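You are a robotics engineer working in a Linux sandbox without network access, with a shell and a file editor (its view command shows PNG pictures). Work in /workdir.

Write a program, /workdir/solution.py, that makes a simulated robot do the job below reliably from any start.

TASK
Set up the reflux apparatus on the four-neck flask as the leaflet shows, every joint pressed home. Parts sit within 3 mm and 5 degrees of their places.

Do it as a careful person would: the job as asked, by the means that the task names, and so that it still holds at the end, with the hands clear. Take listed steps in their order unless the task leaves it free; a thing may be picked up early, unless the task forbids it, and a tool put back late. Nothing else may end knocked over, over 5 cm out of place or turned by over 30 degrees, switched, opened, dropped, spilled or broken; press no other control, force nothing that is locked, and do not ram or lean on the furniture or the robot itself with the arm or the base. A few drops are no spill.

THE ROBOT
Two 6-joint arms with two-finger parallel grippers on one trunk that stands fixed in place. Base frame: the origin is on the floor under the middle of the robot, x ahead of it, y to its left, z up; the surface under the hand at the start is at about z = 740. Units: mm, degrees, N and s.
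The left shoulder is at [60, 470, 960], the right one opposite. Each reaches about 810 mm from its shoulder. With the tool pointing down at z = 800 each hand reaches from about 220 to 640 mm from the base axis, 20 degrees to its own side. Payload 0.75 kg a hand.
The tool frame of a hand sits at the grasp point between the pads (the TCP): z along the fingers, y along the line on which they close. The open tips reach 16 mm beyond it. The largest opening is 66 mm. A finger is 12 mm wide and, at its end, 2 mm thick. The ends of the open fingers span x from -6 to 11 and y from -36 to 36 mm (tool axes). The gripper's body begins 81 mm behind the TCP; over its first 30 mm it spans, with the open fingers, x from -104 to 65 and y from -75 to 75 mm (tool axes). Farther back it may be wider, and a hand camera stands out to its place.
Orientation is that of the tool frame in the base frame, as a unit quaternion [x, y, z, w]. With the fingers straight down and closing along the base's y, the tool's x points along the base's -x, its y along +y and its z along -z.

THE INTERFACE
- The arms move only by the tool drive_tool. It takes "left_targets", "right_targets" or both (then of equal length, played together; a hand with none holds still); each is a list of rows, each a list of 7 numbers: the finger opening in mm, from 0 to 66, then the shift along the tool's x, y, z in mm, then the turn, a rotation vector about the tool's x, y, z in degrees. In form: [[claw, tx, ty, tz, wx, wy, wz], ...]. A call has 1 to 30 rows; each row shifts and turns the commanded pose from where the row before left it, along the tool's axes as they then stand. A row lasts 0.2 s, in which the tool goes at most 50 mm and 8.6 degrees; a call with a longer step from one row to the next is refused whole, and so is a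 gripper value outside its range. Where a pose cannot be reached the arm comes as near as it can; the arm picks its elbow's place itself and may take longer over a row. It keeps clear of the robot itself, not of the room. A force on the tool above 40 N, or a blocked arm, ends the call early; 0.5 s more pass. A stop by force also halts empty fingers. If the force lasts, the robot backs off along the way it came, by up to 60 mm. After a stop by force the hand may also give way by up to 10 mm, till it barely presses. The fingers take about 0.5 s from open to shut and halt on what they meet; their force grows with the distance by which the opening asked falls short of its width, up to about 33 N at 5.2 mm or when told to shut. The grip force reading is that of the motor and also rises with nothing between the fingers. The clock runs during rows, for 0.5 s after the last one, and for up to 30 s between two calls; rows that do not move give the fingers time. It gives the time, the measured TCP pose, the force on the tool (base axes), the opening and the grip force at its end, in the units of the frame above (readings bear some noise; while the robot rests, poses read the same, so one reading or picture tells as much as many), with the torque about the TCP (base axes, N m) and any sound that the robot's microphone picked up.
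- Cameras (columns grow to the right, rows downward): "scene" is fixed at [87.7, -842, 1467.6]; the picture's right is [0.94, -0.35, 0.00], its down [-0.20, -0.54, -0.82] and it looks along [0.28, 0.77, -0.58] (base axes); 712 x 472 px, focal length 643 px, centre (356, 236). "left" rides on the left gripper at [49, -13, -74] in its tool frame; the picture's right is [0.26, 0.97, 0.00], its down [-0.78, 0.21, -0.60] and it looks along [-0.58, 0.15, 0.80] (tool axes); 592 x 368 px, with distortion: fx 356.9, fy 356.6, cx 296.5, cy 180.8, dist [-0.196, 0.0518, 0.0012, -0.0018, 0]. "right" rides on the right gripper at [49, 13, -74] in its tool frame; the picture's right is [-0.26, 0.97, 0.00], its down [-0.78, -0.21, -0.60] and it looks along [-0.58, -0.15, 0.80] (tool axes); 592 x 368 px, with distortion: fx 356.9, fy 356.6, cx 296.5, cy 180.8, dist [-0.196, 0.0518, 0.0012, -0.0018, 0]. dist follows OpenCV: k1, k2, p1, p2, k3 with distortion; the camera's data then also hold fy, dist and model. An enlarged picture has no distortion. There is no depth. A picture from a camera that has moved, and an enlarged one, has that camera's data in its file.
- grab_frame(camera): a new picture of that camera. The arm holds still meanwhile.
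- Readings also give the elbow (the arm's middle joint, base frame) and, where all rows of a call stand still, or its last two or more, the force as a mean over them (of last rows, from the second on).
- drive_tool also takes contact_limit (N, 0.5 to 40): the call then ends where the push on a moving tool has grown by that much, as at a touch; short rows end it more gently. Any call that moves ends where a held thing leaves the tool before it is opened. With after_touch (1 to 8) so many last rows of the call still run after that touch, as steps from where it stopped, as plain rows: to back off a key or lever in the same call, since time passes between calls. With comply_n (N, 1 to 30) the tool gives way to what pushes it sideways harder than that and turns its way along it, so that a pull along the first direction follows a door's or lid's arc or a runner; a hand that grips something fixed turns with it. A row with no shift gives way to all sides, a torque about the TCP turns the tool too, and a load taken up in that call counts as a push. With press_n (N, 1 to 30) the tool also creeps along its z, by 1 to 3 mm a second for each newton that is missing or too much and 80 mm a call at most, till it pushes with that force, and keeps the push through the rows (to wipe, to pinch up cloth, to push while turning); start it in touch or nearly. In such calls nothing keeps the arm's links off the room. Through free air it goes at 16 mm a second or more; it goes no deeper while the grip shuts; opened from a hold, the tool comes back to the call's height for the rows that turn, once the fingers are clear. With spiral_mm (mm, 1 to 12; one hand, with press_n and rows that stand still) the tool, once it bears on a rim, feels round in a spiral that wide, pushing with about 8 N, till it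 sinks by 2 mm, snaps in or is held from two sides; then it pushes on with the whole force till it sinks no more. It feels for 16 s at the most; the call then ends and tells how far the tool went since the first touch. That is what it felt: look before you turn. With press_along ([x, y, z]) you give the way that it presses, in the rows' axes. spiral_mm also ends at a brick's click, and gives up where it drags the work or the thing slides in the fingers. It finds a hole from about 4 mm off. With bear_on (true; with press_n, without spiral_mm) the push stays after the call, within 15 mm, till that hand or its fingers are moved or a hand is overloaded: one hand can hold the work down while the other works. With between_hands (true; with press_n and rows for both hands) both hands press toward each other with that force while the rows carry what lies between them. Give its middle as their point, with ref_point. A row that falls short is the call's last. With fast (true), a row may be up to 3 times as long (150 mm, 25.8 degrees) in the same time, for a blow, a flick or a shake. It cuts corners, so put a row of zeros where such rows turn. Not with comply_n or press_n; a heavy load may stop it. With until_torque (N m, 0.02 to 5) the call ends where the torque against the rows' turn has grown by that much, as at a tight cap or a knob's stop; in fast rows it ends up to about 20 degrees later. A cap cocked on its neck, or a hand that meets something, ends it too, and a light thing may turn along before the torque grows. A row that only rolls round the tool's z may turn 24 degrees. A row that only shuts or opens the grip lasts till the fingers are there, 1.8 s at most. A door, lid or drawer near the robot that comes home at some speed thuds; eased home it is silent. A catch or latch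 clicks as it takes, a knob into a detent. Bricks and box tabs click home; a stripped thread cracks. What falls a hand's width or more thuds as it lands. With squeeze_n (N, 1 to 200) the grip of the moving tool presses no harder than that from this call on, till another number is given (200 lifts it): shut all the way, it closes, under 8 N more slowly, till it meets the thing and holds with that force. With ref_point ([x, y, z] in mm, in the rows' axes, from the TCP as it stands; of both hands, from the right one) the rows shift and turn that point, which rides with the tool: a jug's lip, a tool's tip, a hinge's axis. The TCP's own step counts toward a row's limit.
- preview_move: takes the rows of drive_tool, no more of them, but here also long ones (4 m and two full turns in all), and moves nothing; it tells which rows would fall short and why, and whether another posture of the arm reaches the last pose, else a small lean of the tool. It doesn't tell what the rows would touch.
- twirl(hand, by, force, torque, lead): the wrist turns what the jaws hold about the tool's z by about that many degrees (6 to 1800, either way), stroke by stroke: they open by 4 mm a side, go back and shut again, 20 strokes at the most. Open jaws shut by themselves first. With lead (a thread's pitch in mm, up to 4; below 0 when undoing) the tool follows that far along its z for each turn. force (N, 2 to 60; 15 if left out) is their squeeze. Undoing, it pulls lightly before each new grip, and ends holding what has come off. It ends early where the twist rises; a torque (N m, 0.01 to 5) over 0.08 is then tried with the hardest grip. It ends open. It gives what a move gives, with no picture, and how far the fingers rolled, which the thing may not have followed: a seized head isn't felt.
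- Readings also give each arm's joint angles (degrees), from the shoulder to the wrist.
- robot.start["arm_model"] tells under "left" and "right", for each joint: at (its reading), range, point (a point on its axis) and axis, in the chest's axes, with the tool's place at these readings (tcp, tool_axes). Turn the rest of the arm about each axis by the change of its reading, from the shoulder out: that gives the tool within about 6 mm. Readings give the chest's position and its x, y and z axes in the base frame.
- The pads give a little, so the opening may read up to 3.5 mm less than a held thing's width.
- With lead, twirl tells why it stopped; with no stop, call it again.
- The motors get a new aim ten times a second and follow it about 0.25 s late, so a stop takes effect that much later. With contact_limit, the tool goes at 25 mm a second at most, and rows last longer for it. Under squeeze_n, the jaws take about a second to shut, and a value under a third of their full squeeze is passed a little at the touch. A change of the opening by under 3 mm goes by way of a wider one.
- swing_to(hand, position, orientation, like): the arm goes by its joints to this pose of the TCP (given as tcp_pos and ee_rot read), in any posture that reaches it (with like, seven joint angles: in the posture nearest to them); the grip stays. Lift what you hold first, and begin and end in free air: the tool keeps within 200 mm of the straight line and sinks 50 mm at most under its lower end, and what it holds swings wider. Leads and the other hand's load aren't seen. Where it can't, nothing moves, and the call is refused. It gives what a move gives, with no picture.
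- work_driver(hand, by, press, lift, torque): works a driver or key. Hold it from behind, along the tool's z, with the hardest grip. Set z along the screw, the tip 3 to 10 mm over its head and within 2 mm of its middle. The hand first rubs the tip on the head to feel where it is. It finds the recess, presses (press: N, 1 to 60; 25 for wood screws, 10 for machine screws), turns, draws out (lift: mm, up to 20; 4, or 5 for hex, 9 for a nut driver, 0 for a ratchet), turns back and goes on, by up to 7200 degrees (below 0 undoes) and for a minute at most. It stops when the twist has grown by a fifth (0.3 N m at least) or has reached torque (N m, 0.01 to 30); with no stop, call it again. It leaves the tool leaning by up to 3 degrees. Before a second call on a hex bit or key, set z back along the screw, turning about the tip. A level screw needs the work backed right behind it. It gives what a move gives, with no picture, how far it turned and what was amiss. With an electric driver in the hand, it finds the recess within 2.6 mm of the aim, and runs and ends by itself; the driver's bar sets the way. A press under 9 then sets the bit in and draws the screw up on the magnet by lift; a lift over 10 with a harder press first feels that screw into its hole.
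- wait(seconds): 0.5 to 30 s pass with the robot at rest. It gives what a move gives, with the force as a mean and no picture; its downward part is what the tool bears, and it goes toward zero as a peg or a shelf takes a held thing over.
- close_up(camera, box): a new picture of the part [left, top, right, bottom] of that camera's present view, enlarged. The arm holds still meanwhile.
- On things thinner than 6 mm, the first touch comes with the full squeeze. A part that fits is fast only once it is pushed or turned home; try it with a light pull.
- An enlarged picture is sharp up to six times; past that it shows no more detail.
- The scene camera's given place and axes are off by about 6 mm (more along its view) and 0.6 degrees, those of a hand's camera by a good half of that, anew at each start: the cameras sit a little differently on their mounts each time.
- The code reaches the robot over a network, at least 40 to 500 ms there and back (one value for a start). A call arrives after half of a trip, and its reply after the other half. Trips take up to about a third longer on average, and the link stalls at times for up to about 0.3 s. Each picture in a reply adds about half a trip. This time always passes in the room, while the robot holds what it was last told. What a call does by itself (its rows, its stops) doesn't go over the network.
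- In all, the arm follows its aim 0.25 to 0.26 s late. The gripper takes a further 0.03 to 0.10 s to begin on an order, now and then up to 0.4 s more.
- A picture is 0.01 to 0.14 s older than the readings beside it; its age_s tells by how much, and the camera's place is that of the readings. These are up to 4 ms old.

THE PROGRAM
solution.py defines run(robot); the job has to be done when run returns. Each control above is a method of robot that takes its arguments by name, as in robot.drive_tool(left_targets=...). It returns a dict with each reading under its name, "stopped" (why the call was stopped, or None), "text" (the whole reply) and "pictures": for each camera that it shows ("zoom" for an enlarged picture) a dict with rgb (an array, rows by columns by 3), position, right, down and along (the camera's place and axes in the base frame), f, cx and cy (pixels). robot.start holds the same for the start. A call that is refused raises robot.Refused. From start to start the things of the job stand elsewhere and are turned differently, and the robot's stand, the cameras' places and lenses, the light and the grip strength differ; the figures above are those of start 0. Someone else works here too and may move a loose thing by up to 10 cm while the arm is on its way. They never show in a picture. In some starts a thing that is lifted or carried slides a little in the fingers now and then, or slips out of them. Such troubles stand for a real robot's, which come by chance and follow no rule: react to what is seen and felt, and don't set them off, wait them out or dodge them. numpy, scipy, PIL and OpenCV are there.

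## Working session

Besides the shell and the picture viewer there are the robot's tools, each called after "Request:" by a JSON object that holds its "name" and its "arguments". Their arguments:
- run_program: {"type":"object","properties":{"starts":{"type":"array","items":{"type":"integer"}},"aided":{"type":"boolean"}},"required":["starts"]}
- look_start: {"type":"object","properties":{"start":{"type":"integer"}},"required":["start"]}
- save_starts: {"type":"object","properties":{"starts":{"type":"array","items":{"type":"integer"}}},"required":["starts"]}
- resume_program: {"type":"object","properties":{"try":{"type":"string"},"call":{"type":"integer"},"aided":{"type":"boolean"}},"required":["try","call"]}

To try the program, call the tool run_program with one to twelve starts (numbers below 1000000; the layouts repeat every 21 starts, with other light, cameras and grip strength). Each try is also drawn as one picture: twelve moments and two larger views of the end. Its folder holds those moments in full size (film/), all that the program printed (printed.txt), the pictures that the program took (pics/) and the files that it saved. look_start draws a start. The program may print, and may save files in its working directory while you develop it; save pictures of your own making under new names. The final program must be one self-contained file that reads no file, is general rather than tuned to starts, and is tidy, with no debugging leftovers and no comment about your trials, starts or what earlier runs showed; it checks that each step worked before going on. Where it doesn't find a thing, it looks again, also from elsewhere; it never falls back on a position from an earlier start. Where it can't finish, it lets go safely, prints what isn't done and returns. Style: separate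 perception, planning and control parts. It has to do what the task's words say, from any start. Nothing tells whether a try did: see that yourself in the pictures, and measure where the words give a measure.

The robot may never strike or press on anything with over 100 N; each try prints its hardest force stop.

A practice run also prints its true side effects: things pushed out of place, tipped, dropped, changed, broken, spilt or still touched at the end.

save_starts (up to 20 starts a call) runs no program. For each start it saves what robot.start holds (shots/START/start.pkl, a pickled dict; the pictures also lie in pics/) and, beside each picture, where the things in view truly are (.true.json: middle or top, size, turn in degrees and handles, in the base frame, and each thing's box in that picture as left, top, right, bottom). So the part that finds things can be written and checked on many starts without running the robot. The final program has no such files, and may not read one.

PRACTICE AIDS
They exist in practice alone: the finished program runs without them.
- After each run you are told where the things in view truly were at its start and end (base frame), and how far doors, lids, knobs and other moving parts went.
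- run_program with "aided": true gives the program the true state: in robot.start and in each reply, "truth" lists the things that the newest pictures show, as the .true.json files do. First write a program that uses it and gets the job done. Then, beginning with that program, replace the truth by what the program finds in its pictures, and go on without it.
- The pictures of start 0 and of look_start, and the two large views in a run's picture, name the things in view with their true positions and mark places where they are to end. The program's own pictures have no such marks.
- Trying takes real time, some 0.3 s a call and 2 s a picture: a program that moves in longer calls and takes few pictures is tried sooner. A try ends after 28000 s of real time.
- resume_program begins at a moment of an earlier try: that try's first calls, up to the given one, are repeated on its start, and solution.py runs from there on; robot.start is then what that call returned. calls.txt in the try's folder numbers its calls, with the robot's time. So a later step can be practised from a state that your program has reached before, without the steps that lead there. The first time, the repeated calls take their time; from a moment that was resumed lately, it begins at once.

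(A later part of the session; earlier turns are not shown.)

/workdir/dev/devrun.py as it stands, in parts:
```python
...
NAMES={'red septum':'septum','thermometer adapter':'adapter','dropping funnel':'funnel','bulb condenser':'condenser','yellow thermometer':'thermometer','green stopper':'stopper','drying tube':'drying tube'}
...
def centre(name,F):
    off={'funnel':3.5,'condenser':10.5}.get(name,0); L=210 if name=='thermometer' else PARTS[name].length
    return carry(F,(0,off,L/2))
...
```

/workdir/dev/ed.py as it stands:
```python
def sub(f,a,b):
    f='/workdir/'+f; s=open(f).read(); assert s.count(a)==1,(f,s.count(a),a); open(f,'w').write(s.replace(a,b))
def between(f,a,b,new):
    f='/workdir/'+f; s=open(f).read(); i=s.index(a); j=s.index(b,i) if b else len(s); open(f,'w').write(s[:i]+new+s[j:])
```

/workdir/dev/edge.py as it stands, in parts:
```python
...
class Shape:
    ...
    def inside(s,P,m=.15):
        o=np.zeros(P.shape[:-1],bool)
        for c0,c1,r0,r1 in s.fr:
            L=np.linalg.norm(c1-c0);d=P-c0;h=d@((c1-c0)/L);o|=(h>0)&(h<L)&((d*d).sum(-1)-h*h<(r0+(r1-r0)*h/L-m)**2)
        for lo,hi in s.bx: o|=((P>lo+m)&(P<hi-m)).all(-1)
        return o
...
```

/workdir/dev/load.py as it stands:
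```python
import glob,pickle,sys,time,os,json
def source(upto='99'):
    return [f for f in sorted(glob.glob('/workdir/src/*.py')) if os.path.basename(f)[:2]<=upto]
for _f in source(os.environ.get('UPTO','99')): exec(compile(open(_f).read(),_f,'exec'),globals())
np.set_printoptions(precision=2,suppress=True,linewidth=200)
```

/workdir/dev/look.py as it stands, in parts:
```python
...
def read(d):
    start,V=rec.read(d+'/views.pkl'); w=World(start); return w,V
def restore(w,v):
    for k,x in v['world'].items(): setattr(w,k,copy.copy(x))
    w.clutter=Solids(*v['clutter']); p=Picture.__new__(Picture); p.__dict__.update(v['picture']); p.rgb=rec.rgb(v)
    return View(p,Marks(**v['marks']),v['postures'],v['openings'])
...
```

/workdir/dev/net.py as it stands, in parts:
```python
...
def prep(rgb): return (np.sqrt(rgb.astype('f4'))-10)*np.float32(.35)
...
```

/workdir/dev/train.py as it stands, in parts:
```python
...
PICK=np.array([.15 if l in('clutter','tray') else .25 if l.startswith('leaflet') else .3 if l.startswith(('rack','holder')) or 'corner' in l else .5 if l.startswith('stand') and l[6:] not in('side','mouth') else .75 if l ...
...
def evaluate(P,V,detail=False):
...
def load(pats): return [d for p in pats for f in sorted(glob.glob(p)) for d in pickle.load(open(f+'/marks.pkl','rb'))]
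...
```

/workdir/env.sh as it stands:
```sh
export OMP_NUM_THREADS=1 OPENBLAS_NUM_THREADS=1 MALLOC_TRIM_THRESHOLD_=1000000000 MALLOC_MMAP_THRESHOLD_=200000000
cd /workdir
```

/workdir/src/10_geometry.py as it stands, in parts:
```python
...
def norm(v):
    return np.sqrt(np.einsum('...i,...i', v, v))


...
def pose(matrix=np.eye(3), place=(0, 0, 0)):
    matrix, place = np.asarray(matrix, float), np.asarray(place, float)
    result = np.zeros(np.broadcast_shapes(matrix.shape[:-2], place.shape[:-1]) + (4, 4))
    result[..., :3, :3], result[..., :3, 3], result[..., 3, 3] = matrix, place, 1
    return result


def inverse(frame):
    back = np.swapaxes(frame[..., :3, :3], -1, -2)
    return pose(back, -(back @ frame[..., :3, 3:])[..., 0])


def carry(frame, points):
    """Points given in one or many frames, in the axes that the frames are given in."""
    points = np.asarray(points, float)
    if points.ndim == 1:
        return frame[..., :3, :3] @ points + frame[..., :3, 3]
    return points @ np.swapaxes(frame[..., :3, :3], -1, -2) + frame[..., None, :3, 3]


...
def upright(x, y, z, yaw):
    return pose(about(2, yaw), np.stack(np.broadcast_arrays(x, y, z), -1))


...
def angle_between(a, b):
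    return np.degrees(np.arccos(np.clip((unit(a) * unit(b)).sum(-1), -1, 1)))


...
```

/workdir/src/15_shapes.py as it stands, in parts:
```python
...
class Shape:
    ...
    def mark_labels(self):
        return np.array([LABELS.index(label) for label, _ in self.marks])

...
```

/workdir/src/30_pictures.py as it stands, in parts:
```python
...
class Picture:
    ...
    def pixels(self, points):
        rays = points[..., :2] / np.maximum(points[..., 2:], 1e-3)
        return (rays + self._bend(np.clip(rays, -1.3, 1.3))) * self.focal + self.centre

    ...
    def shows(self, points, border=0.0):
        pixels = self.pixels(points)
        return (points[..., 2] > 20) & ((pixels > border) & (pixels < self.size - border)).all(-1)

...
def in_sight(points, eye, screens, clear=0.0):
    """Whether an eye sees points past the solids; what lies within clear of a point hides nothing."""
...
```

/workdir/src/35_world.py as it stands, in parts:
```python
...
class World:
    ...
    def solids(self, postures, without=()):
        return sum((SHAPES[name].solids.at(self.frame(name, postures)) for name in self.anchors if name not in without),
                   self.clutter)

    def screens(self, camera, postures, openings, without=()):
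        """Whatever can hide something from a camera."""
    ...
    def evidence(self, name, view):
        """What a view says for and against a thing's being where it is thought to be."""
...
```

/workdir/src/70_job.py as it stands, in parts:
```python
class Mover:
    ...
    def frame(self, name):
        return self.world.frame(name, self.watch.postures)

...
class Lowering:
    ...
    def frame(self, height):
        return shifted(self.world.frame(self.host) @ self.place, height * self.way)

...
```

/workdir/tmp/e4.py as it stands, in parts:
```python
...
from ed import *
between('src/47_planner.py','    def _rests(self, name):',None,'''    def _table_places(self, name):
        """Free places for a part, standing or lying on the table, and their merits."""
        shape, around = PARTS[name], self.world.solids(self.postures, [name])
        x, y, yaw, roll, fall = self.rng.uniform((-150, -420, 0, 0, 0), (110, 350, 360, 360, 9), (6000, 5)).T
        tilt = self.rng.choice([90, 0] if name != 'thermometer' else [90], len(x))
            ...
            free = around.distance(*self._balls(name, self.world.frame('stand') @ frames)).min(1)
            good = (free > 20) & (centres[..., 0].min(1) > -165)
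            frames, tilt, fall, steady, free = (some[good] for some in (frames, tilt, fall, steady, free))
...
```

```bash
cd /workdir && cat src/60_arm.py dev/devrun.py dev/build.py dev/labels.py dev/train.py; cat tmp/r2.py tmp/rs.py
```

```text
# --------------------------------------------------------------------------
# Control
# --------------------------------------------------------------------------
class Setback(Exception):
    """A step did not come out as it was meant to."""


class Body:
    """The robot with both its arms, and the sounds that it has heard."""

    def __init__(self, robot):
        self.robot, self.sounds = robot, []
        self.arms = {hand: Arm(self, hand) for hand in HANDS}

    def call(self, control, **arguments):
        try:
            reply = getattr(self.robot, control)(**arguments)
        except self.robot.Refused as refusal:
            raise Setback(f'{control} was refused: {refusal}') from refusal
        for hand, arm in self.arms.items():
            if hand + '_tcp_pos' in reply:
                arm.read(reply)
        for heard in re.findall('^heard:(.*)', reply.get('text', ''), re.MULTILINE):
            self.sounds += re.findall('snap|pop', heard)
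        return reply

    @property
    def snapped(self):
        """Whether a joint has been heard to snap home, and not to pop out since."""
        return self.sounds[-1:] == ['snap']


class Arm:
    """Drives one arm by its joints, making up for their sag and their friction."""

    SAG = np.array([0, 0.16, 0.15, 0.5, 0.35, 0.5])             # degrees for each N m of weight
    FRICTION = np.array([0.33, 0.25, 0.47, 0.12, 0.04, 0.12])   # degrees
    LOADED_FRICTION = np.array([0, 0.055, 0, 0, 0, 0])          # degrees for each N m
    WIDEST = 66.0

    def __init__(self, body, hand):
        self.body, self.hand = body, hand
        self.kinematics = Kinematics(body.robot.start, hand)
        self.side = np.zeros(6)         # the way that each joint moved last
        self.claw = self.WIDEST
        self.read(body.robot.start)
        self.aim = self.q + self._lead(self.q)

    def read(self, reply):
        self.q, self.width = self.kinematics.read(reply, self.hand), reply[self.hand + '_grip_width']

    @property
    def empty(self):
        """Whether the fingers have closed on nothing."""
        return self.width < 2

    def _lead(self, q):
        """How far the command has to lie ahead of joints that move the way they last did."""
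        loads = self.kinematics.loads(q)
        return -self.SAG * loads + (self.FRICTION + self.LOADED_FRICTION * np.abs(loads)) * self.side

    def _rows(self, aims):
        """Rows from the present command through the aims, rounded as the robot rounds them."""
        rows, last, commanded = [], self.aim, self.kinematics.forward(self.aim)
        for aim in aims:
            step = gap(self.kinematics.forward(last), self.kinematics.forward(aim))
            count = int(max(norm(step[:3]) / 47, norm(step[3:]) / 8.2)) + 1
            for share in np.arange(1, count + 1) / count:
                move = inverse(commanded) @ self.kinematics.forward(last + share * (aim - last))
                shift, turn = move[:3, 3].round(1), turn_of(move[:3, :3]).round(2)
                commanded = commanded @ pose(rotation(turn), shift)
                rows.append([float(value) for value in (self.claw, *shift, *turn)])
            last = aim
        return rows

    def _send(self, aims):
        rows = self._rows(aims)
        for first in range(0, len(rows), 30):
            reply = self.body.call('drive_tool', **{self.hand + '_targets': rows[first:first + 30]})
            if reply['stopped']:
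                self.aim, self.side = self.q.copy(), np.zeros(6)
                raise Setback(f"the {self.hand} arm was stopped: {reply['stopped']}")
        self.aim = aims[-1]

    def follow(self, path, free=True):
        """Goes by way of these postures. In free air, what is missed corrects the reckoned command."""
        if not (self.kinematics.room(np.array(path)) > 0.5).all():
            raise Setback(f'the {self.hand} arm cannot reach there')
        aims, travel = [], np.abs(path[-1] - self.q).max()
        for q, step in zip(path, np.diff(np.r_[[self.q], path], axis=0)):
            self.side = np.where(np.abs(step) > 0.004, np.sign(step), 0)
            aims.append(q + self._lead(q))
        self._send(aims)
        miss = self.q - path[-1]
        if free:
            self.aim = self.aim + miss * min(1.0, 0.5 + travel / 10)
        if np.abs(miss).max() > 6:
            raise Setback(f'the {self.hand} arm did not get where it was sent')

    def travel(self, corners, speed=1.0):
        """Goes along straight lines between postures, easing into and out of each call."""
        fine = [self.q]
        for a, b in zip([self.q, *corners], corners):
            count = int(np.abs(b - a).max()) + 1
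            fine += list(a + (b - a) * np.arange(1, count + 1)[:, None] / count)
        fine = np.array(fine)
        steps = gap(self.kinematics.forward(fine[:-1]), self.kinematics.forward(fine[1:]))
        times = np.maximum.reduce([norm(steps[:, :3]) / 36, norm(steps[:, 3:]) / 7, np.abs(np.diff(fine, axis=0)).max(1) / 8])
        clock = np.r_[0, np.cumsum(times / speed + 1e-6)]
        halts = clock[np.abs(fine[:, 4]) > Space.SINGULAR + 6]
        legs = np.linspace(0, clock[-1], int(clock[-1] / 20) + 2)
        legs[1:-1] = [halts[np.abs(halts - moment).argmin()] if len(halts) else moment for moment in legs[1:-1]]
        for begin, end in itertools.pairwise(np.unique(legs)):
            count = int(end - begin) + 4
            pace = np.minimum(np.minimum(np.arange(count) + 1, count - np.arange(count)) / 4, 1)
            moments = begin + (end - begin) * np.cumsum(pace) / pace.sum()
            self.follow(np.stack([np.interp(moments, clock, angles) for angles in fine.T], 1))

    def line(self, kinematics, tool, pace=12.0, free=True):
        """Goes straight to a pose of the tool, as the given kinematics has it, at some mm a row."""
        here = kinematics.forward(self.q)
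        step, path = gap(here, tool), [self.q]
        count = int(max(norm(step[:3]) / pace, norm(step[3:]) / 4)) + 2
        for share in np.arange(1, count + 1) / count:
            path.append(kinematics.nearest(nudged(here, step * share ** 2 * (3 - 2 * share)), path[-1]))
        self.follow(path[1:], free)

    def edge(self, kinematics, tool, point, free=True):
        """A small move that brings a point of the tool to its place, without reversing a stiff joint for a trifle."""
        def apart(start, end):
            return np.concatenate([carry(end, point) - carry(start, point), gap(start, end)[..., 3:]], -1)

        here = kinematics.forward(self.q)
        slopes, wanted = 100 * apart(here, kinematics.forward(self.q + 0.01 * np.eye(6))).T, apart(here, tool)
        used = np.ones(6, bool)
        for _ in range(4):
            step = np.zeros(6)
            step[used] = np.linalg.lstsq(slopes[:, used], wanted, rcond=0.003)[0]
            used[:3] &= (np.abs(step) > np.where(step * self.side > 0, 0.05, 0.15))[:3]
        self.follow([self.q + share * step for share in (0.6, 1)], free)

    def settle(self, kinematics, tool, point):
        """Edges on until a point of the tool rests at its place."""
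        for attempt in range(10):
            if norm(carry(kinematics.forward(self.q), point) - carry(tool, point)) < 0.9 + 0.1 * attempt:
                return
            self.edge(kinematics, tool, point)

    def relax(self):
        """Takes off the push on whatever the tool touches."""
        self.side = np.zeros(6)
        self._send([self.q + self._lead(self.q)])

    def grip(self, opening):
        self.claw = float(np.clip(opening, 0, self.WIDEST))
        self._send([self.aim] * 3)
"""dev harness: runs src/ with tracing into log.txt and labelled views into views.pkl"""
import load,functools,traceback
from load import *
NAMES={'red septum':'septum','thermometer adapter':'adapter','dropping funnel':'funnel','bulb condenser':'condenser','yellow thermometer':'thermometer','green stopper':'stopper','drying tube':'drying tube'}
S=dict(depth=0,t=0,calls=0,pics=0,job=None,truth={},views=[],cpu=time.process_time())
def log(*a): print('%4d %4.0f %3.0f'%(S['calls'],S['t'],time.process_time()-S['cpu']),' '*S['depth']+' '.join(str(x) for x in a),file=S['log'],flush=True)
def desc(r):
    if isinstance(r,Reach):
        z=r.hold[:3,2]; a=angle_between(z,-UP)*(1 if r.hold[2,0]<0 else -1); return '<%s h%.0f a%.0f o%.0f m%.1f %s %s q%s>'%(r.hand[0],(r.hold[2,3]+7*z[2]),a,r.opening,r.merit,r.host[:4],r.frame[:3,3].round().astype(int).tolist(),r.posture.round().astype(int).tolist())
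    if isinstance(r,(str,bool,np.bool_)): return str(r)
    if isinstance(r,(float,int,np.floating)): return '%.1f'%r
    if isinstance(r,(list,tuple)) and r and isinstance(r[0],str): return ','.join(r)
    if isinstance(r,(list,tuple)) and r and isinstance(r[0],View): return 'v'+','.join(str(v.i) for v in r[-6:])
    return ''
def trace(cls,name,after=None,quiet=False):
    f=getattr(cls,name)
    @functools.wraps(f)
    def g(self,*a,**k):
        if not quiet: log(name,*filter(None,map(desc,a)))
        S['depth']+=1
        try:
            r=f(self,*a,**k)
            if after: after(self,r,*a,**k)
            return r
        except Setback as e:
            if not getattr(e,'seen',0): log('!!',e); e.seen=1
            raise
        finally: S['depth']-=1
    setattr(cls,name,g)
def centre(name,F):
    off={'funnel':3.5,'condenser':10.5}.get(name,0); L=210 if name=='thermometer' else PARTS[name].length
    return carry(F,(0,off,L/2))
def errors(names=None):
    j=S['job']; E={n:centre(n,j.frame(n))-t['centre'] for n,t in S['truth'].items() if n in j.world.anchors}
    g=np.median(list(E.values()),0) if E else 0
    return ' '.join('%s%s'%(n[:4],(e-g).round().astype(int).tolist()) for n,e in E.items() if not names or n in names)+' gauge %s'%np.round(g)
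class Tap:
    def __init__(s,robot): s.robot=robot; s.start=robot.start; s.Refused=robot.Refused; s.note(robot.start)
    def note(s,r):
        S['t']=r.get('time',S['t'])
        for t in r.get('truth') or []:
            if t['name'] in NAMES: S['truth'][NAMES[t['name']]]=t
    def __getattr__(s,name):
        def call(**kw):
            S['calls']+=1
            if S['calls']>S['limit'] or os.path.exists('/workdir/STOP') or os.path.exists('STOP'): raise TimeoutError
            r=getattr(s.robot,name)(**kw); s.note(r); S['last']=r
            pickle.dump(dict(n=S['calls'],name=name,kw=kw,r={k:v for k,v in r.items() if k not in('pictures','truth','text')},want=S.pop('want',None)),S['c']); S['c'].flush()
            extra=[l for l in r.get('text','').split('\n') if l.startswith('heard') or 'reach' in l or 'short' in l]
            if extra or r.get('stopped'): log('#',name,r.get('stopped'),extra)
            return r
        return call
def flush_views(watch):
    w=watch.world
    for v in S['views']:
        pickle.dump(dict(i=v.i,cam=v.picture.camera,jpg=cv2.imencode('.jpg',v.picture.rgb[...,::-1],[cv2.IMWRITE_JPEG_QUALITY,96,cv2.IMWRITE_JPEG_SAMPLING_FACTOR,cv2.IMWRITE_JPEG_SAMPLING_FACTOR_444])[1],
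            picture={k:x for k,x in v.picture.__dict__.items() if k not in('rgb','tones')},marks=v.marks.__dict__,postures=v.postures,openings=v.openings,call=v.call,truth=v.truth,
            world={k:copy.copy(getattr(w,k)) for k in('mean','anchors','holders','seated')},sd=np.sqrt(np.diag(w.covariance)),cov=w.covariance.copy(),clutter=(w.clutter.frames,w.clutter.sizes)),S['f'])
    S['f'].flush(); S['views']=[]
def install():
    def viewed(self,v,*a): v.i=S['pics']; v.call=S['calls']; v.truth=(S.get('last') or {}).get('truth'); S['pics']+=1; S['views'].append(v)
    trace(Watch,'_view',viewed,True)
    f=Arm._send
    def send(self,aims):
        if 'stand' in S['job'].world.anchors and S['job'].surveyed: flush_views(S['job'].watch)
        return f(self,aims)
    fo=Arm.follow
    def follow(self,path,free=True): S['want']=dict(hand=self.hand,q0=self.q.copy(),path=np.array(path),aim=self.aim.copy(),side=self.side.copy(),free=free); return fo(self,path,free)
    Arm.follow=follow
    gr=Arm.grip
    def grip(self,o):
        j=S['job']; n=S.get('picking'); at=lambda:(inverse(j.frame(n))@j.tool(self.hand))[:3,3].round(1)
        a=o==0 and at(); gr(self,o)
        if o==0: log('close',S['hold'][:3,3].round(1),a,at())
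    Arm.grip=grip
    ap=Handler._approach
    def approach(s,n,r): S['picking']=n; S['hold']=r.hold; return ap(s,n,r)
    Handler._approach=approach
    Arm._send=send; Job.surveyed=False
    def surveyed(self,r): self.surveyed=True; log(errors())
    trace(Mover,'survey',surveyed)
    trace(Watch,'take_stock',lambda s,r,v:log('lacks',[n for n in SHAPES if n not in s.world.anchors],errors()))
    trace(Mover,'find',lambda s,r,names,*a,**k:log(errors(names)))
    trace(Mover,'look_at',lambda s,r,*a,**k:log('look_at',[(v.i,v.picture.camera) for v in r]),True)
    trace(Handler,'_track',lambda s,r,name,views,*a:log('track',name,r,desc(views),*['%d/%d/%d %d:%.2f;'%(*astuple(e)[:4],e.fidelity) for v in views for e in [s.world.evidence(name,v)]],errors([name]) if S['truth'] else ''),True)
    for n in('pick','put','hand_over','press'): trace(Handler,n)
    trace(Handler,'_grasp',lambda s,r,name,reach:log('width %.1f of %.1f'%(s.arms[reach.hand].width,reach.width)),True)
    trace(Handler,'_take_aim',lambda s,r,name,reach,l:log('aim sd %.2f'%np.sqrt(np.trace(l.doubt())),'change',gap(reach.frame@reach.hold,l.tool(0)).round(1)),True)
    trace(Planner,'in_the_way',lambda s,r,t:log('in_the_way',r),True)
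    def stepped(s,r,h): S.setdefault('steps',[]).append('%.0f:%.1f/%.1f'%(h,r,s.offset()[1]))
    trace(Lowering,'_step',stepped,True)
    def lg(s,*a):
        if S.get('steps'): log('descend',*S.pop('steps'),'F',np.round(S['last'].get('left_ft_force',0)),np.round(S['last'].get('right_ft_force',0)))
    lt=Handler._let_go
    def let_go(s,*a): lg(s); return lt(s,*a)
    Handler._let_go=let_go
    pt=Handler.put
    def put(s,*a,**k):
        try: return pt(s,*a,**k)
        finally: lg(s)
    Handler.put=put
    trace(Job,'_look_over',lambda s,r:log('over',desc(r),*['%s %.1f/%.1f'%(n[:4],*s.planner.off_seat(n)) for n in SEATS if s.planner.in_socket(n)]),True)
    trace(Job,'advance',quiet=True)
def run(robot,hook=None,limit=1500,patience=None):
    if os.path.exists('/workdir/STOP'): os.remove('/workdir/STOP')
    S['limit']=limit; Job.PATIENCE=patience or Job.PATIENCE
    S['log']=open('log.txt','w'); S['c']=open('calls.pkl','wb'); S['f']=open('views.pkl','wb'); pickle.dump({k:v if k!='pictures' else {c:{a:(b if a!='rgb' else np.zeros(b.shape,'u1')) for a,b in p.items()} for c,p in v.items()} for k,v in robot.start.items()},S['f'])
    install(); job=S['job']=Job(Tap(robot))
    try: hook(job) if hook else job.run()
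    except TimeoutError: log('limit')
    except Exception: log(traceback.format_exc()); print(traceback.format_exc()[-600:])
    finally: flush_views(job.watch); log('end pics',S['pics'])
"""build.py final -> single file;  build.py dev LIMIT PATIENCE -> stub"""
import glob,sys
if sys.argv[1]=='final':
    s='\n\n'.join(open(f).read() for f in sorted(glob.glob('/workdir/src/*.py'))); open('/workdir/solution.py','w').write(s); print(len(s),s.count('\n'))
else:
    open('/workdir/solution.py','w').write("import os,sys\nos.environ['OMP_NUM_THREADS']=os.environ['OPENBLAS_NUM_THREADS']='1'\nsys.path.insert(0,'/workdir/dev')\nimport devrun\ndef run(robot): devrun.run(robot,limit=%s,patience=%s)\n"%tuple(sys.argv[2:4]))
"""marks of every well-posed picture of the given runs -> marks.pkl in each"""
from fitthings import *
LABELS=sorted({l for s in SHAPES.values() for l,_ in s.marks})+['clutter','tray']
def marks_of(p,C,poses,other,bodies):
    out=[]; solids={k:shape_of(k).solids.at(F) for k,F in poses.items()}; I=inverse(C)
    items=[(k,[l for l,_ in shape_of(k).marks],carry(F,[m for _,m in shape_of(k).marks])) for k,F in poses.items()]
    for i,t in enumerate(other):
        solids[i]=others_of([t]); items.append((i,['tray' if t['size'][2]<35 and t['size'][0]>100 else 'clutter'],np.array([t['centre']],float)))
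    for k,L,X in items:
        Y=carry(I,X); ok=p.shows(Y,-12)
        if not ok.any(): continue
        S=bodies
        for j,s in solids.items():
            if j!=k: S=S+s
        vis=in_sight(X,C[:3,3],S,3 if k in PARTS else 8)&p.shows(Y,1)
        if k in('stand','holder','rack'): vis&=in_sight(X,C[:3,3],solids[k],20)|np.isin(L,['stand liquid','stand clamp'])
        if str(k)[:4]=='leaf': vis&=carry(inverse(poses[k]),C[:3,3])[0]<-60
        for l,u,y,v in zip(np.array(L)[ok],p.pixels(Y[ok]),Y[ok],vis[ok]): out.append((LABELS.index(l),*u,p.focal[0]/y[2],v))
    return np.array(out,'f4').reshape(-1,5)
if __name__=='__main__':
  for d in sys.argv[1:]:
    start,K,pics=load_run(d); D=pickle.load(open(d+'/fit.pkl','rb')); M=Model(K,pics); M.x=D['x']; out=[]
    for p,q in zip(pics,D['q']):
        C=D['Ts'][p.g]
        if q<.38 and not(q==0 and D['n'][p.g]>40): continue
        out.append(dict(jpg=p.raw['jpg'],marks=marks_of(p,C,D['poses'],D['other'],screens_for(K,M,p,{},Solids(),C)),cam=p.camera))
    pickle.dump(out,open(d+'/marks.pkl','wb')); print(d,len(out),len(pics),sum(o['marks'][:,4].sum() for o in out),flush=True)
import sys; sys.path.insert(0,'/workdir/dev')
import numpy as np,cv2,pickle,glob,time,json,os,net
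from labels import LABELS
cv2.setNumThreads(1); NL=len(LABELS); S=192; G=S//4
FLIP=np.array([LABELS.index(l.replace('left','@').replace('right','left').replace('@','right')) if l.startswith('leaflet') else i for i,l in enumerate(LABELS)])
SIGMA=np.array([2. if l in('clutter','tray') else 1.4 if l.startswith('leaflet') or l in('stand liquid','thermometer stem') else 1. for l in LABELS])
PICK=np.array([.15 if l in('clutter','tray') else .25 if l.startswith('leaflet') else .3 if l.startswith(('rack','holder')) or 'corner' in l else .5 if l.startswith('stand') and l[6:] not in('side','mouth') else .75 if l.startswith(('funnel','condenser')) else 1 for l in LABELS])
def sample(d,rng):
    im=cv2.imdecode(d['jpg'],1); M=d['marks']; w=M[:,4]*PICK[M[:,0].astype(int)]*(M[:,3]>.33)*np.minimum(M[:,3],1.1)**2; H,W=im.shape[:2]
    if w.sum()>0 and rng.random()<.88:
        m=M[rng.choice(len(M),p=w/w.sum())]; z=min(np.clip(np.exp(rng.normal(0,.25)),.55,1.7)/m[3],np.exp(abs(rng.normal(0,.15)))); c=m[1:3]+rng.uniform(-70,70,2)/z
    else: z=np.exp(-abs(rng.normal(0,.5))); c=rng.uniform([40,40],[W-40,H-40])
    a=rng.uniform(-np.pi,np.pi) if rng.random()<.5 else rng.normal(0,.15); f=rng.random()<.5; R=np.array([[np.cos(a),-np.sin(a)],[np.sin(a),np.cos(a)]])@(np.diag([-1 if f else 1,1])+rng.normal(0,.03,(2,2)))*z
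    if z<.75: im=cv2.GaussianBlur(im,(0,0),.42*np.sqrt(1/z**2-1))
    t=S/2-R@c; im=cv2.warpAffine(im,np.c_[R,t+R@[.5,.5]-.5],(S,S),flags=cv2.INTER_CUBIC,borderValue=(100,100,100))[...,::-1].astype('f4')
    U=M[:,1:3]@R.T+t; vis=M[:,4]>0
    if rng.random()<.25:
        for _ in range(rng.integers(1,3)):
            p=rng.uniform(20,S-20,2); a=rng.uniform(0,7); e=np.array([np.cos(a),np.sin(a)]); n=e[::-1]*[1,-1]; b=rng.uniform(3,14); mask=np.zeros((S,S),'u1'); sp=rng.uniform(20,80)
            cv2.fillPoly(mask,[np.array([p+b*n,p-b*n,p+300*e-sp*n,p+300*e+sp*n]).astype(int)],255,cv2.LINE_AA); al=cv2.GaussianBlur(mask,(0,0),.6).astype('f4')[...,None]/255
            im=im*(1-al)+al*np.float32(rng.uniform(20,75)); u=np.clip(U,0,S-1).astype(int); vis&=mask[u[:,1],u[:,0]]==0
    s=rng.uniform(.75,1.25); C=(s*np.eye(3)+(1-s)/3+rng.normal(0,.025,(3,3)))*np.exp(rng.normal(0,.05,(3,1))+rng.normal(0,.2)); im=cv2.transform(im,C.astype('f4'))+np.float32(rng.normal(0,7))
    if rng.random()<.3: im=cv2.GaussianBlur(im,(0,0),rng.uniform(.4,1.))
    elif rng.random()<.3: im=cv2.addWeighted(im,1.6,cv2.GaussianBlur(im,(0,0),1.2),-.6,0)
    o=rng.integers(0,64,2); im+=NOISE[o[0]:o[0]+S,o[1]:o[1]+S]*np.float32(rng.uniform(0,2.2)**2)
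    Y=np.zeros((G,G,NL),'f4'); Wt=np.ones((G,G,NL),'f4'); x=np.arange(G,dtype='f4')+.5
    for m,u,v in sorted(zip(M,U/4,vis),key=lambda t:t[2]):
        if (u<-4).any() or (u>G+4).any(): continue
        l=FLIP[int(m[0])] if f else int(m[0]); g=np.outer(np.exp(-.5*((x-u[1])/SIGMA[l])**2),np.exp(-.5*((x-u[0])/SIGMA[l])**2))
        if v and .42<m[3]*z<2.1 and (u>0).all() and (u<G).all(): Y[...,l]=np.maximum(Y[...,l],g); Wt[...,l][g>.02]=1
        else: Wt[...,l][g>.003]=0
    return net.prep(np.clip(im,0,255)),Y,Wt
NOISE=np.random.default_rng(0).normal(size=(S+64,S+64,3)).astype('f4')
def peaks(z,thr=-1.5):
    m=cv2.dilate(z,np.ones((3,3),'u1')); i,j,l=np.nonzero((z==m)&(z>thr)); p=np.pad(1/(1+np.exp(-z)),((2,2),(2,2),(0,0))); o=np.arange(-2,3); w=p[i[:,None,None]+2+o[:,None],j[:,None,None]+2+o,l[:,None,None]]**2
    return np.c_[l,(j+.5+(w.sum(1)*o).sum(1)/w.sum((1,2)))*4,(i+.5+(w.sum(2)*o).sum(1)/w.sum((1,2)))*4,p[i+2,j+2,l]]
def run(P,rgb):
    H,W=rgb.shape[:2]; return net.forward(P,net.prep(np.pad(rgb,((0,-H%32),(0,-W%32),(0,0)),constant_values=100))[None])[0][0]
def evaluate(P,V,detail=False):
    E=[];fp=[]
    for d in V:
        M=d['marks'].copy(); lv=min(1,1.05/np.median(M[:,3])) if len(M) else 1; M[:,1:4]*=lv; K=peaks(run(P,cv2.resize(cv2.imdecode(d['jpg'],1),None,fx=lv,fy=lv,interpolation=cv2.INTER_AREA)[...,::-1]))
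        for m in M[(M[:,4]>0)&(M[:,3]>.6)&(M[:,3]<1.5)]:
            k=K[K[:,0]==m[0]]; E.append((m[0],np.linalg.norm(k[:,1:3]-m[1:3],axis=1).min() if len(k) else 99))
        for k in K[K[:,3]>.3]:
            m=M[M[:,0]==k[0]]
            if not len(m) or np.linalg.norm(m[:,1:3]-k[1:3],axis=1).min()>8: fp.append(int(k[0]))
    E=np.array(E); part=np.array([not l.startswith(('leaf','clut','tray')) for l in LABELS])[E[:,0].astype(int)]; e=E[part,1]
    if detail:
        for i,l in enumerate(LABELS): x=E[E[:,0]==i,1]; print('%s %d %.2f %.1f fp%d'%(l,len(x),(x<6).mean(),np.median(x[x<6]),fp.count(i)),end=' | ')
    return 'recall %.3f median %.2f p90 %.2f false/pic %.2f'%((e<6).mean(),np.median(e[e<6]),np.percentile(e[e<6],90),len(fp)/len(V))
def load(pats): return [d for p in pats for f in sorted(glob.glob(p)) for d in pickle.load(open(f+'/marks.pkl','rb'))]
if __name__=='__main__':
    cfg=json.loads(sys.argv[1]); rng=np.random.default_rng(int(time.time())); D=load(cfg['train']); V=load(cfg['val'])[::cfg.get('skip',3)]
    w=np.array([d.get('w',1)*(.3+np.sqrt((d['marks'][:,4]*PICK[d['marks'][:,0].astype(int)]*(d['marks'][:,3]>.45)).sum())) for d in D]); w=np.cumsum(w/w.sum())
    import mmap
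    def shared(v): a=np.frombuffer(mmap.mmap(-1,v.nbytes),v.dtype).reshape(v.shape); a[...]=v; return a
    P=pickle.load(open(cfg['init'],'rb')) if 'init' in cfg else net.init(NL,rng); P={k:shared(v) for k,v in P.items()}; count=shared(np.zeros(1,int)); N=cfg['steps']; L=[]; t0=time.time(); print(len(D),len(V),flush=True)
    child=cfg.get('workers',2)>1 and os.fork()==0; rng=np.random.default_rng(os.getpid()); O=net.Opt(P); A={k:v.copy() for k,v in P.items()}; nxt=cfg.get('every',1000)
    while True:
        count+=1; it=int(count[0])
        if it<=N:
            X,Y,Wt=map(np.array,zip(*[sample(D[min(np.searchsorted(w,rng.random()),len(D)-1)],rng) for _ in range(8)]))
            z,back=net.forward({k:v.copy() for k,v in P.items()},X); low=np.minimum(z+14,0); np.clip(z,-30,16,out=z); np.exp(z,out=z); p=z/(1+z); p-=Y; g=Y*2; g+=1; Wt*=g; np.multiply(p,Wt,out=g); low*=np.float32(1e-6); g+=low
            if O.t%10==0: L.append(float((g*p).sum()/(Y*Y*Wt).sum()))
            O.step(P,back(g),cfg['lr']*min(it/200,1,.02+(N-it)/(N*cfg.get('decay',.7))),cfg.get('wd',.02))
        if not child:
            if O.t%3==0:
                for k in P: A[k]+=np.float32(max(.02,3/O.t))*(P[k]-A[k])
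            if it>=nxt or it>N: print(it,round(time.time()-t0),'%.3f'%np.mean(L or [0]),evaluate(A,V),flush=True); L=[]; pickle.dump(A,open(cfg['out']+'~','wb')); os.rename(cfg['out']+'~',cfg['out']); nxt+=cfg.get('every',1000)
        if it>N: break
import sys; sys.path.insert(0,'/workdir/tmp')
from rs import *
todo=list(SEATS); name='thermometer'
for k in range(3):
    w,p,V=state('027_start2017',39); p.rng=np.random.default_rng(k)
    t=time.time(); r=p.picking(name,False,False); print(devrun.desc(r),time.time()-t)
    o=w.frame(name); w.put(name,inverse(r.hold),np.ones(6),r.hand); p.arms[r.hand].width=5.6
    t=time.time(); r=p.resting(name,todo,False,o); print(devrun.desc(r),r.direct,time.time()-t)
import sys; sys.path.insert(0,'/workdir/dev')
from look import *
import devrun, types
def state(run,i):
    d=glob.glob('/workdir/runs/'+run+'*')[0]; w,V=read(d); V={v['i']:v for v in V}; v=V[i]; view=restore(w,v); w.covariance=v['cov'].copy()
    arms={h:types.SimpleNamespace(q=v['postures'][h],width=v['openings'][h]) for h in HANDS}
    return w,Planner(w,arms),V
if __name__=='__main__':
    w,p,V=state('027_start2017',43); print(p.parked)
    todo=list(SEATS)
    for k in range(3):
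        t=time.time(); r=p.resting('thermometer',todo,False,upright(477,131,759,0)); print(devrun.desc(r),r.direct,time.time()-t)
    for f in sorted(glob.glob('runs/02[07]*/views.pkl'))[:20]:
        s=pickle.load(open(f,'rb')); w=World(s); arms={h:types.SimpleNamespace(q=np.zeros(6)) for h in HANDS}; p=Planner(w,arms); print(np.round(s['pictures']['scene']['position']),[p.parked[h][0] for h in HANDS],end='; ')
```

```bash
cd /workdir && . env.sh && python3 - <<'E'
import sys; sys.path.insert(0,'/workdir/dev')
from ed import *
sub('src/47_planner.py',"self.rng.uniform((-150, -420, 0, 0, 0), (110, 350, 360, 360, 9), (6000, 5)).T","self.rng.uniform((-150, -310, 0, 0, 0), (130, 320, 360, 360, 9), (6000, 5)).T")
sub('src/47_planner.py',"good = (free > 20) & (centres[..., 0].min(1) > -165)","good = (free > 20) & (centres[..., 0].min(1) > -165) & (np.abs(centres[..., 1]).max(1) < 330)")
E
python3 tmp/r2.py; cat tmp/plan.py
```

```text
<r h176 a-90 o33 m8.5 stan [477, 131, 759] q[64, 58, 58, -122, 45, -51]> 3.177243709564209
<r h176 a-90 o33 m-9.4 hold [478, 130, 756] q[61, 54, 66, -140, 40, -34]> False 11.638643980026245
<r h200 a-90 o33 m13.4 stan [477, 131, 759] q[65, 54, 60, -120, 45, -53]> 1.8908491134643555
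<r h200 a-90 o20 m5.0 stan [460, -327, 750] q[40, 17, 141, -27, 36, 51]> True 0.7480731010437012
<r h166 a-70 o33 m12.9 stan [477, 131, 759] q[64, 53, 55, -81, 35, -88]> 2.0106325149536133
<r h166 a-70 o20 m3.5 stan [277, -332, 754] q[17, 45, 85, -4, 79, -148]> True 1.1135847568511963
import sys; sys.path.insert(0,'/workdir/dev')
from load import *
class A:
    def __init__(s,q): s.q=q; s.width=66.
def setup(d):
    import rec
    start,P=rec.read(d+'/pics.pkl'); start['pictures']={p['cam']:dict(p,rgb=rec.rgb(p)) for p in P[:3]}; D=pickle.load(open(d+'/fit.pkl','rb')); w=World(start)
    for k,F in D['poses'].items():
        if k[:4]=='leaf':
            if abs(F[1,3]-D['poses']['stand'][1,3])>200: continue
            k='leaflet'
        w.put(k,F,[1]*6)
    arms={h:A(None) for h in HANDS}; p=Planner(w,arms)
    for h in HANDS: arms[h].q=p.PARKED[h]
    return w,p,arms
def desc(r):
    z=r.hold[:3,2]; a=angle_between(z,-UP)*(1 if r.hold[2,0]<0 else -1); return '%s h%.0f a%.0f m%.1f'%(r.hand[0],(r.hold[2,3]+7*z[2]),a,r.merit)
if __name__=='__main__':
  for d in sys.argv[1:]:
    w,p,arms=setup(d); t0=time.process_time(); out=[]; todo=list(SEATS); check=True
    for it in range(14):
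        if not todo: break
        aside=p.in_the_way(todo) if check else None; check=bool(aside); name=aside or todo[0]
        faced=name in FACINGS; r=p.picking(name,faced,not aside); o=name[:4]+' '
        if r is None: out.append(o+'NOPICK'); w.put(name,p.seat(name),[1]*6); todo.remove(name); continue
        origin=r.frame; show=not r.direct; o+=desc(r)
        for i in range(4):
            w.put(name,inverse(r.hold),[1]*6,r.hand); arms[r.hand].q=r.posture; arms[r.hand].width=r.width-1; arms[other(r.hand)].q=p.PARKED[other(r.hand)]; arms[other(r.hand)].width=66
            s=None if aside else p.seating(name,faced)
            if s: o+='/%.1f'%s.merit; todo.remove(name); break
            h=None if aside else p.handover(name,faced)
            if not(h and h[1].direct):
                s=p.resting(name,todo,faced,origin)
                if s and (s.direct or not h): o+=' REST %s %s %s %s'%(s.host,s.frame[:2,3].round(),round(s.frame[2,2]),s.direct); break
            if not h: o+=' STUCK'; break
            r=h[1]; o+=' >>'+desc(r)
        if show: out.append(o)
        if s: w.put(name,s.frame,[1]*6)
        else: break
        for h in HANDS: arms[h].q=p.PARKED[h]; arms[h].width=66
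    print(d[-4:],round(time.process_time()-t0),todo,' | '.join(out),flush=True)
```

```bash
cd /workdir && . env.sh && cat dev/look.py && ls runs | tail -14 && python3 - <<'E'
import sys; sys.path.insert(0,'/workdir/dev')
from look import *
w,V=read('runs/027_start2020')
print(len(V))
v=V[60]
print(v['cam'],v['world']['holders'])
for t in v['truth']: print(t)
E
sed -n 1,40p dev/fitthings.py | cut -c1-260
```

```text
"""python3 dev/look.py run i j k ...: views with the estimate and the found marks drawn in"""
import sys; sys.path.insert(0,'/workdir/dev')
from load import *
import rec
def read(d):
    start,V=rec.read(d+'/views.pkl'); w=World(start); return w,V
def restore(w,v):
    for k,x in v['world'].items(): setattr(w,k,copy.copy(x))
    w.clutter=Solids(*v['clutter']); p=Picture.__new__(Picture); p.__dict__.update(v['picture']); p.rgb=rec.rgb(v)
    return View(p,Marks(**v['marks']),v['postures'],v['openings'])
def draw(w,view,k=1.3,outline=True):
    p=view.picture; im=cv2.resize(p.rgb[...,::-1],None,fx=k,fy=k,interpolation=cv2.INTER_CUBIC); eye=w.eye(p.camera,view.postures); sc=w.screens(p.camera,view.postures,view.openings)
    for n in w.anchors if outline else ():
        F=w.frame(n,view.postures); pts,_=visible_outline(p,eye,SHAPES[n],F,sc)
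        for u in p.pixels(carry(inverse(eye)@F,pts))*k if len(pts) else (): cv2.circle(im,(int(u[0]*8-4),int(u[1]*8-4)),6,(0,255,0),-1,cv2.LINE_AA,3)
    m=view.marks
    for l,r,s,lv in zip(m.labels,m.rays,m.scores,m.levels):
        if s>.4:
            u=p.pixels(np.r_[r,1])*k; c=(0,0,255) if lv==1 else (255,0,255); cv2.drawMarker(im,(int(u[0]),int(u[1])),c,0,7)
            if lv==1: cv2.putText(im,LABELS[l][:2]+LABELS[l].split()[-1][:2],(int(u[0])+4,int(u[1])),0,.35,c,1)
    return im
if __name__=='__main__':
    d=glob.glob('/workdir/runs/'+sys.argv[1]+'*')[0] if '/' not in sys.argv[1] else sys.argv[1]; w,V=read(d); V={v['i']:v for v in V}; ims=[]
    for a in sys.argv[2:]:
        i=int(a.rstrip('r')); im=draw(w,restore(w,V[i]),outline=a[-1]!='r'); im=cv2.resize(im,(770,480),interpolation=cv2.INTER_AREA); cv2.putText(im,'%d %s'%(i,V[i]['cam']),(5,18),0,.6,(0,0,255),2); ims.append(im)
    ims+=[ims[0]*0]*(len(ims)%2); cv2.imwrite('/workdir/tmp/v.png',np.vstack([np.hstack(ims[i:i+2]) for i in range(0,len(ims),2)]))
024_start2016
025_start1009
025_start2016
026_start1011
026_start1013
026_start2016
027_start2017
027_start2018
027_start2019
027_start2020
027_start2021
027_start2022
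027_start2023
027_start2024
108
left {'stand': None, 'adapter': None, 'septum': None, 'condenser': None, 'funnel': 'left', 'drying tube': None, 'stopper': None, 'thermometer': None, 'holder': None, 'rack': None, 'leaflet': None}
{'name': 'red septum', 'centre': [403.0, 50.0, 880.0], 'size': [26.0, 26.0, 42.0], 'yaw': -163.0, 'tilt': 27, 'foot_top_z': [854.0, 906.0]}
{'name': 'thermometer adapter', 'centre': [450.0, 0.0, 887.0], 'size': [24.0, 24.0, 58.0], 'yaw': -125.0, 'tilt': 27, 'foot_top_z': [854.0, 920.0]}
{'name': 'dropping funnel', 'centre': [445.0, 151.0, 981.0], 'size': [32.0, 39.0, 181.0], 'yaw': -81.0, 'tilt': 29, 'foot_top_z': [893.0, 1069.0]}
{'name': 'bulb condenser', 'centre': [460.0, 49.0, 961.0], 'size': [34.0, 55.0, 189.0], 'yaw': -94.0, 'tilt': 0, 'foot_top_z': [866.0, 1055.0]}
{'name': 'yellow thermometer', 'centre': [466.0, 299.0, 861.0], 'size': [14.0, 12.0, 210.0], 'yaw': -91.0, 'tilt': 0, 'foot_top_z': [756.0, 966.0]}
{'name': 'green stopper', 'centre': [549.0, -227.0, 762.0], 'size': [27.0, 27.0, 44.0], 'yaw': 131.0, 'tilt': 0, 'foot_top_z': [740.0, 784.0]}
{'name': 'glassware holder', 'centre': [465.0, 298.0, 782.0], 'size': [90.0, 230.0, 85.0], 'yaw': -91.0, 'tilt': 0, 'foot_top_z': [740.0, 825.0]}
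{'name': 'clogged cartridge', 'centre': [520.0, 480.0, 770.0], 'size': [42.0, 42.0, 60.0], 'yaw': -90.0, 'tilt': 0, 'foot_top_z': [740.0, 800.0]}
{'name': 'leaflet', 'centre': [686.0, -51.0, 873.0], 'size': [420.0, 193.0, 265.0], 'yaw': -89.0, 'tilt': 0, 'foot_top_z': [740.0, 1005.0]}
{'name': 'glassware holder', 'centre': [388.0, -185.0, 759.0], 'size': [90.0, 230.0, 39.0], 'yaw': -85.0, 'tilt': 0, 'foot_top_z': [740.0, 779.0]}
{'name': 'scrap tray', 'centre': [365.0, 495.0, 754.0], 'size': [120.0, 120.0, 28.0], 'yaw': -90.0, 'tilt': 0, 'foot_top_z': [740.0, 768.0]}
"""stage 2: things' poses by edges, jointly with the SIFT points -> fit.pkl"""
from sfm import *
from survey import NAMES
def from_truth(t):
    c=np.array(t['centre'],float); n=NAMES.get(t['name'])
    if n:
        s=PARTS[n]; off={'funnel':3.5,'condenser':10.5}.get(n,0); L=210 if n=='thermometer' else s.length
        T=pose(about(2,t['yaw']+180*(n=='funnel'))@about(1,180*(t['tilt']>170)),c)@pose(place=(0,-off,-L/2)); return n,T
    if t['name']=='glassware holder': return ('rack' if t['size'][2]<50 else 'holder'),upright(*c[:2],740,t['yaw'])
    if t['name']=='leaflet': return 'leaflet %d'%c[1],upright(*c[:2],740,t['yaw']+90)
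    return None,None
shape_of=lambda k:SHAPES['leaflet' if k[:4]=='leaf' else k]
def own_fingers(K,M,p,h=None):
    h=h or p.camera; b=hand_balls(h,p.width[h]); b=b[b[:,2]>-70]; return Solids.balls(carry(K[h].forward(p.q[h]+M.x[h][:6]),b[:,:3]),b[:,3]+1.5)
def screens_for(K,M,p,poses,others,T=None,margin=0):
    S=others
    for k,F in poses.items(): S=S+shape_of(k).solids.at(F)
    for h in HANDS:
        if h==p.camera: S=S+(own_fingers(K,M,p) if T is None else own_fingers(K,M,p).at(T@inverse(M.cam(p))))
        else: S=S+arm_solids(K[h],h,p.q[h]+M.x[h][:6],p.width[h],margin)
    return S
def jac(L,C,F):
    Xw=carry(F,L[:,:3]); Y=carry(inverse(C),Xw); x=Y[:,:2]/Y[:,2:]; n=L[:,3:5]; JX=(np.c_[n,-(n*x).sum(1)]/Y[:,2:])@C[:3,:3].T
    return L[:,5]-(n*x).sum(1),-np.c_[JX,np.cross(Xw-C[:3,3],JX)*np.pi/180],np.c_[JX,np.cross(Xw-F[:3,3],JX)*np.pi/180]
def quick(views,shape,F,reaches,prior=None,hide=None):
    """fit one thing in fixed cameras; returns pose and score"""
    F0=F; S=shape.solids; out=[]
    for i,(p,C) in enumerate(views): out.append(visible_outline(p,C,shape,F,S.at(F)+(hide[i] if hide else Solids())))
    for reach in reaches:
        H=np.diag(1/np.array(prior,float)**2); g=H@gap(F,F0); sc=[]
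        for (p,C),(X,D) in zip(views,out):
            if len(X)<5: continue
            L=edge_lines(p,inverse(C)@F,X,D,reach); r,_,J=jac(L,C,F); H+=J.T@(J*L[:,6:]); g+=J.T@(L[:,6]*r)
            z=carry(inverse(C)@F,X)[:,2]; f=p.focal[0]; sc.append(L[:,6]*10*(.25+(.15*f/z)**2)/f**2)
        F=nudged(F,1.3*np.linalg.solve(H,g))
    return F,np.concatenate(sc).mean()
def best_views(pics,Ts,n,X,k,border=40):
    c=[(abs(np.log(p.focal[0]/norm(Ts[p.g][:3,3]-X)/1.2)),i) for i,p in enumerate(pics) if n[p.g]>30 and p.shows(carry(inverse(Ts[p.g]),X),border)]
    return [(pics[i],Ts[pics[i].g]) for _,i in sorted(c)[:k]]
def others_of(things):
```

```bash
cd /workdir && . env.sh && cat > dev/tasklabels.py <<'E'
"""marks of the task views whose estimate agrees with the truth -> marks.pkl"""
from look import *
from devrun import NAMES,centre
def rigid(A,B):
    a,b=A.mean(0),B.mean(0); U,_,Vt=np.linalg.svd((B-b).T@(A-a)); R=U@np.diag([1,1,np.linalg.det(U@Vt)])@Vt; return pose(R,b-R@a)
def label(d):
    w,V=read(d); out=[]; last={}; stats=np.zeros(4,int)
    for v in V:
        view=restore(w,v); now={NAMES[t['name']]:t for t in v['truth'] or [] if t['name'] in NAMES}; last.update(now)
        if 'stand' not in w.anchors or v['truth'] is None or v['i']<3: continue
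        S=w.frame('stand'); T=upright(*np.round(S[:2,3]/50)*50,740,0); G=T@inverse(S)
        still=[n for n in PARTS if n in w.anchors and n in last and not w.holders[n]]
        A=np.array([centre(n,w.frame(n)) for n in still]).reshape(-1,3); B=np.array([last[n]['centre'] for n in still]).reshape(-1,3); ok=norm(carry(G,A)-B)<5
        P=np.array([[0,0,0],[0,0,159],[85,0,235],[-60,70,0],[-60,-70,0]],float); G=rigid(np.r_[A[ok],carry(S,P)],np.r_[B[ok],carry(T,P)])
        p=view.picture; eye=w.eye(p.camera,view.postures); I=inverse(eye); mask=np.array([l.startswith(('leaf','clut','tray')) for l in LABELS]); rows=[]
        if w.evidence('stand',view).denies: continue
        for n in SHAPES:
            if n=='leaflet': continue
            sh=SHAPES[n]
            if n not in w.anchors: mask[sh.mark_labels]=True; continue
            F=w.frame(n,view.postures); X=carry(F,sh.mark_points); Y=carry(I,X); inside=p.shows(Y,-12); good=True
            if n in PARTS:
                t=now.get(n)
                if t is None: good=None
                else:
                    e=norm(centre(n,G@F)-t['centre']); a=abs(angle_between((G@F)[:3,2],UP)-t['tilt']); good=e<2.3 and a<3.5
                    if good and inside.any(): ev=w.evidence(n,view); good=ev.fidelity>.45 or ev.outline<15
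                    stats[(0 if w.holders[n] else 2)+(not good)]+=inside.any()
            elif n!='stand':
                good=not inside.any() or not w.evidence(n,view).denies
            if good is False or (good is None and w.holders[n]): mask[sh.mark_labels]=True; continue
            if not inside.any(): continue
            vis=in_sight(X,eye[:3,3],w.screens(p.camera,view.postures,view.openings,[n]),3 if n in PARTS else 8)&p.shows(Y,1)&bool(good)
            if n in FURNITURE: vis&=in_sight(X,eye[:3,3],sh.solids.at(F),20)|np.isin([l for l,_ in sh.marks],['stand liquid','stand clamp'])
            k=4 if w.holders[n] else 1.2 if n in PARTS and F[2,3]>830 else .5
            rows+=[(l,*u,p.focal[0]/y[2],s,k) for l,u,y,s in zip(sh.mark_labels[inside],p.pixels(Y[inside]),Y[inside],vis[inside])]
        M=np.array(rows,'f4').reshape(-1,6); out.append(dict(jpg=v['jpg'],marks=M[:,:5],pick=M[:,5],mask=mask,cam=p.camera,i=v['i']))
    pickle.dump(out,open(d+'/marks.pkl','wb')); print(d,len(out),len(V),'held ok/bad, other ok/bad',stats,flush=True)
if __name__=='__main__':
    for d in sys.argv[1:]: label(d)
E
ls -d runs/02[3-7]*; time (python3 dev/tasklabels.py runs/026_* runs/027_start201* & python3 dev/tasklabels.py runs/027_start202*; wait)
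```

```text
runs/023_start2016
runs/024_start2016
runs/025_start1009
runs/025_start2016
runs/026_start1011
runs/026_start1013
runs/026_start2016
runs/027_start2017
runs/027_start2018
runs/027_start2019
runs/027_start2020
runs/027_start2021
runs/027_start2022
runs/027_start2023
runs/027_start2024
runs/026_start1011 64 69 held ok/bad, other ok/bad [ 22   6 229  15]
runs/027_start2020 105 108 held ok/bad, other ok/bad [ 44   7 418  14]
runs/026_start1013 68 71 held ok/bad, other ok/bad [ 14  13 219  51]
runs/027_start2021 87 90 held ok/bad, other ok/bad [ 38   0 345  19]
runs/026_start2016 94 97 held ok/bad, other ok/bad [ 32   6 423   3]
runs/027_start2022 91 94 held ok/bad, other ok/bad [ 31  10 390  17]
runs/027_start2017 114 117 held ok/bad, other ok/bad [ 33   7 428  18]
runs/027_start2023 114 117 held ok/bad, other ok/bad [ 53   3 440  12]
runs/027_start2024 86 89 held ok/bad, other ok/bad [ 36   2 378   1]
runs/027_start2018 275 278 held ok/bad, other ok/bad [ 50  43 937 107]
runs/027_start2019 92 95 held ok/bad, other ok/bad [ 38   0 373   6]
real	1m45.067s
user	2m58.049s
sys	0m5.700s
```

```bash
cd /workdir && . env.sh && python3 - <<'E'
import sys; sys.path.insert(0,'/workdir/dev')
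from ed import *
sub('dev/train.py',"w=M[:,4]*PICK[M[:,0].astype(int)]*(M[:,3]>.33)","w=M[:,4]*d.get('pick',1)*PICK[M[:,0].astype(int)]*(M[:,3]>.33)")
sub('dev/train.py',"    return net.prep(np.clip(im,0,255)),Y,Wt","    if 'mask' in d: Wt[...,d['mask']]=0\n    return net.prep(np.clip(im,0,255)),Y,Wt")
sub('dev/train.py',"w=np.array([d.get('w',1)*(.3+np.sqrt((d['marks'][:,4]*PICK[d['marks'][:,0].astype(int)]*(d['marks'][:,3]>.45)).sum())) for d in D]); w=np.cumsum(w/w.sum())",
"w=np.array([d.get('w',1)*(.3+np.sqrt((d['marks'][:,4]*d.get('pick',1)*PICK[d['marks'][:,0].astype(int)]*(d['marks'][:,3]>.45)).sum())) for d in D]); task=np.array(['mask' in d for d in D])\n    if task.any(): s=cfg.get('task',.5); w=np.where(task,s*w/w[task].sum(),(1-s)*w/w[~task].sum())\n    w=np.cumsum(w/w.sum())")
sub('dev/train.py',"            m=M[M[:,0]==k[0]]\n","            if 'mask' in d and d['mask'][int(k[0])]: continue\n            m=M[M[:,0]==k[0]]\n")
sub('dev/train.py',"        for m in M[(M[:,4]>0)&(M[:,3]>.6)&(M[:,3]<1.5)]:\n            k=K[K[:,0]==m[0]]; E.append((m[0],np.linalg.norm(k[:,1:3]-m[1:3],axis=1).min() if len(k) else 99))",
"        for m,pk in zip(M,d.get('pick',np.zeros(len(M)))):\n            if m[4]>0 and .6<m[3]<1.5: k=K[K[:,0]==m[0]]; E.append((m[0],np.linalg.norm(k[:,1:3]-m[1:3],axis=1).min() if len(k) else 99,pk))")
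sub('dev/train.py',"    return 'recall %.3f median","    return 'held %.2f seated %.2f '%tuple((E[np.isclose(E[:,2],k),1]<6).mean() for k in(4,1.2))+'recall %.3f median")
E
python3 - <<'E'
import sys; sys.path.insert(0,'/workdir/dev')
from train import *
V=load(["runs/027_start202[04]"])[::2]; P=pickle.load(open('nets/b.pkl','rb')); t=time.time(); print(evaluate(P,V),time.time()-t)
D=load(["runs/027_start2021"]); rng=np.random.default_rng(0); ims=[]
for k in range(24):
    d=D[rng.integers(len(D))]; 
    if (d['pick']==4).sum()==0: continue
    im=cv2.imdecode(d['jpg'],1)
    for m in d['marks']: cv2.circle(im,(int(m[1]),int(m[2])),3,(0,255,0) if m[4] else (0,0,255),1)
    ims.append(cv2.resize(im,(592,380)))
    if len(ims)==6: break
cv2.imwrite('tmp/v.png',np.vstack([np.hstack(ims[i:i+3]) for i in (0,3)]))
E
```

```text
held 0.47 seated 0.51 recall 0.738 median 1.53 p90 4.03 false/pic 6.64 4.5489513874053955/workdir/dev/train.py:36: RuntimeWarning: overflow encountered in exp
  m=cv2.dilate(z,np.ones((3,3),'u1')); i,j,l=np.nonzero((z==m)&(z>thr)); p=np.pad(1/(1+np.exp(-z)),((2,2),(2,2),(0,0))); o=np.arange(-2,3); w=p[i[:,None,None]+2+o[:,None],j[:,None,None]+2+o,l[:,None,None]]**2
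```

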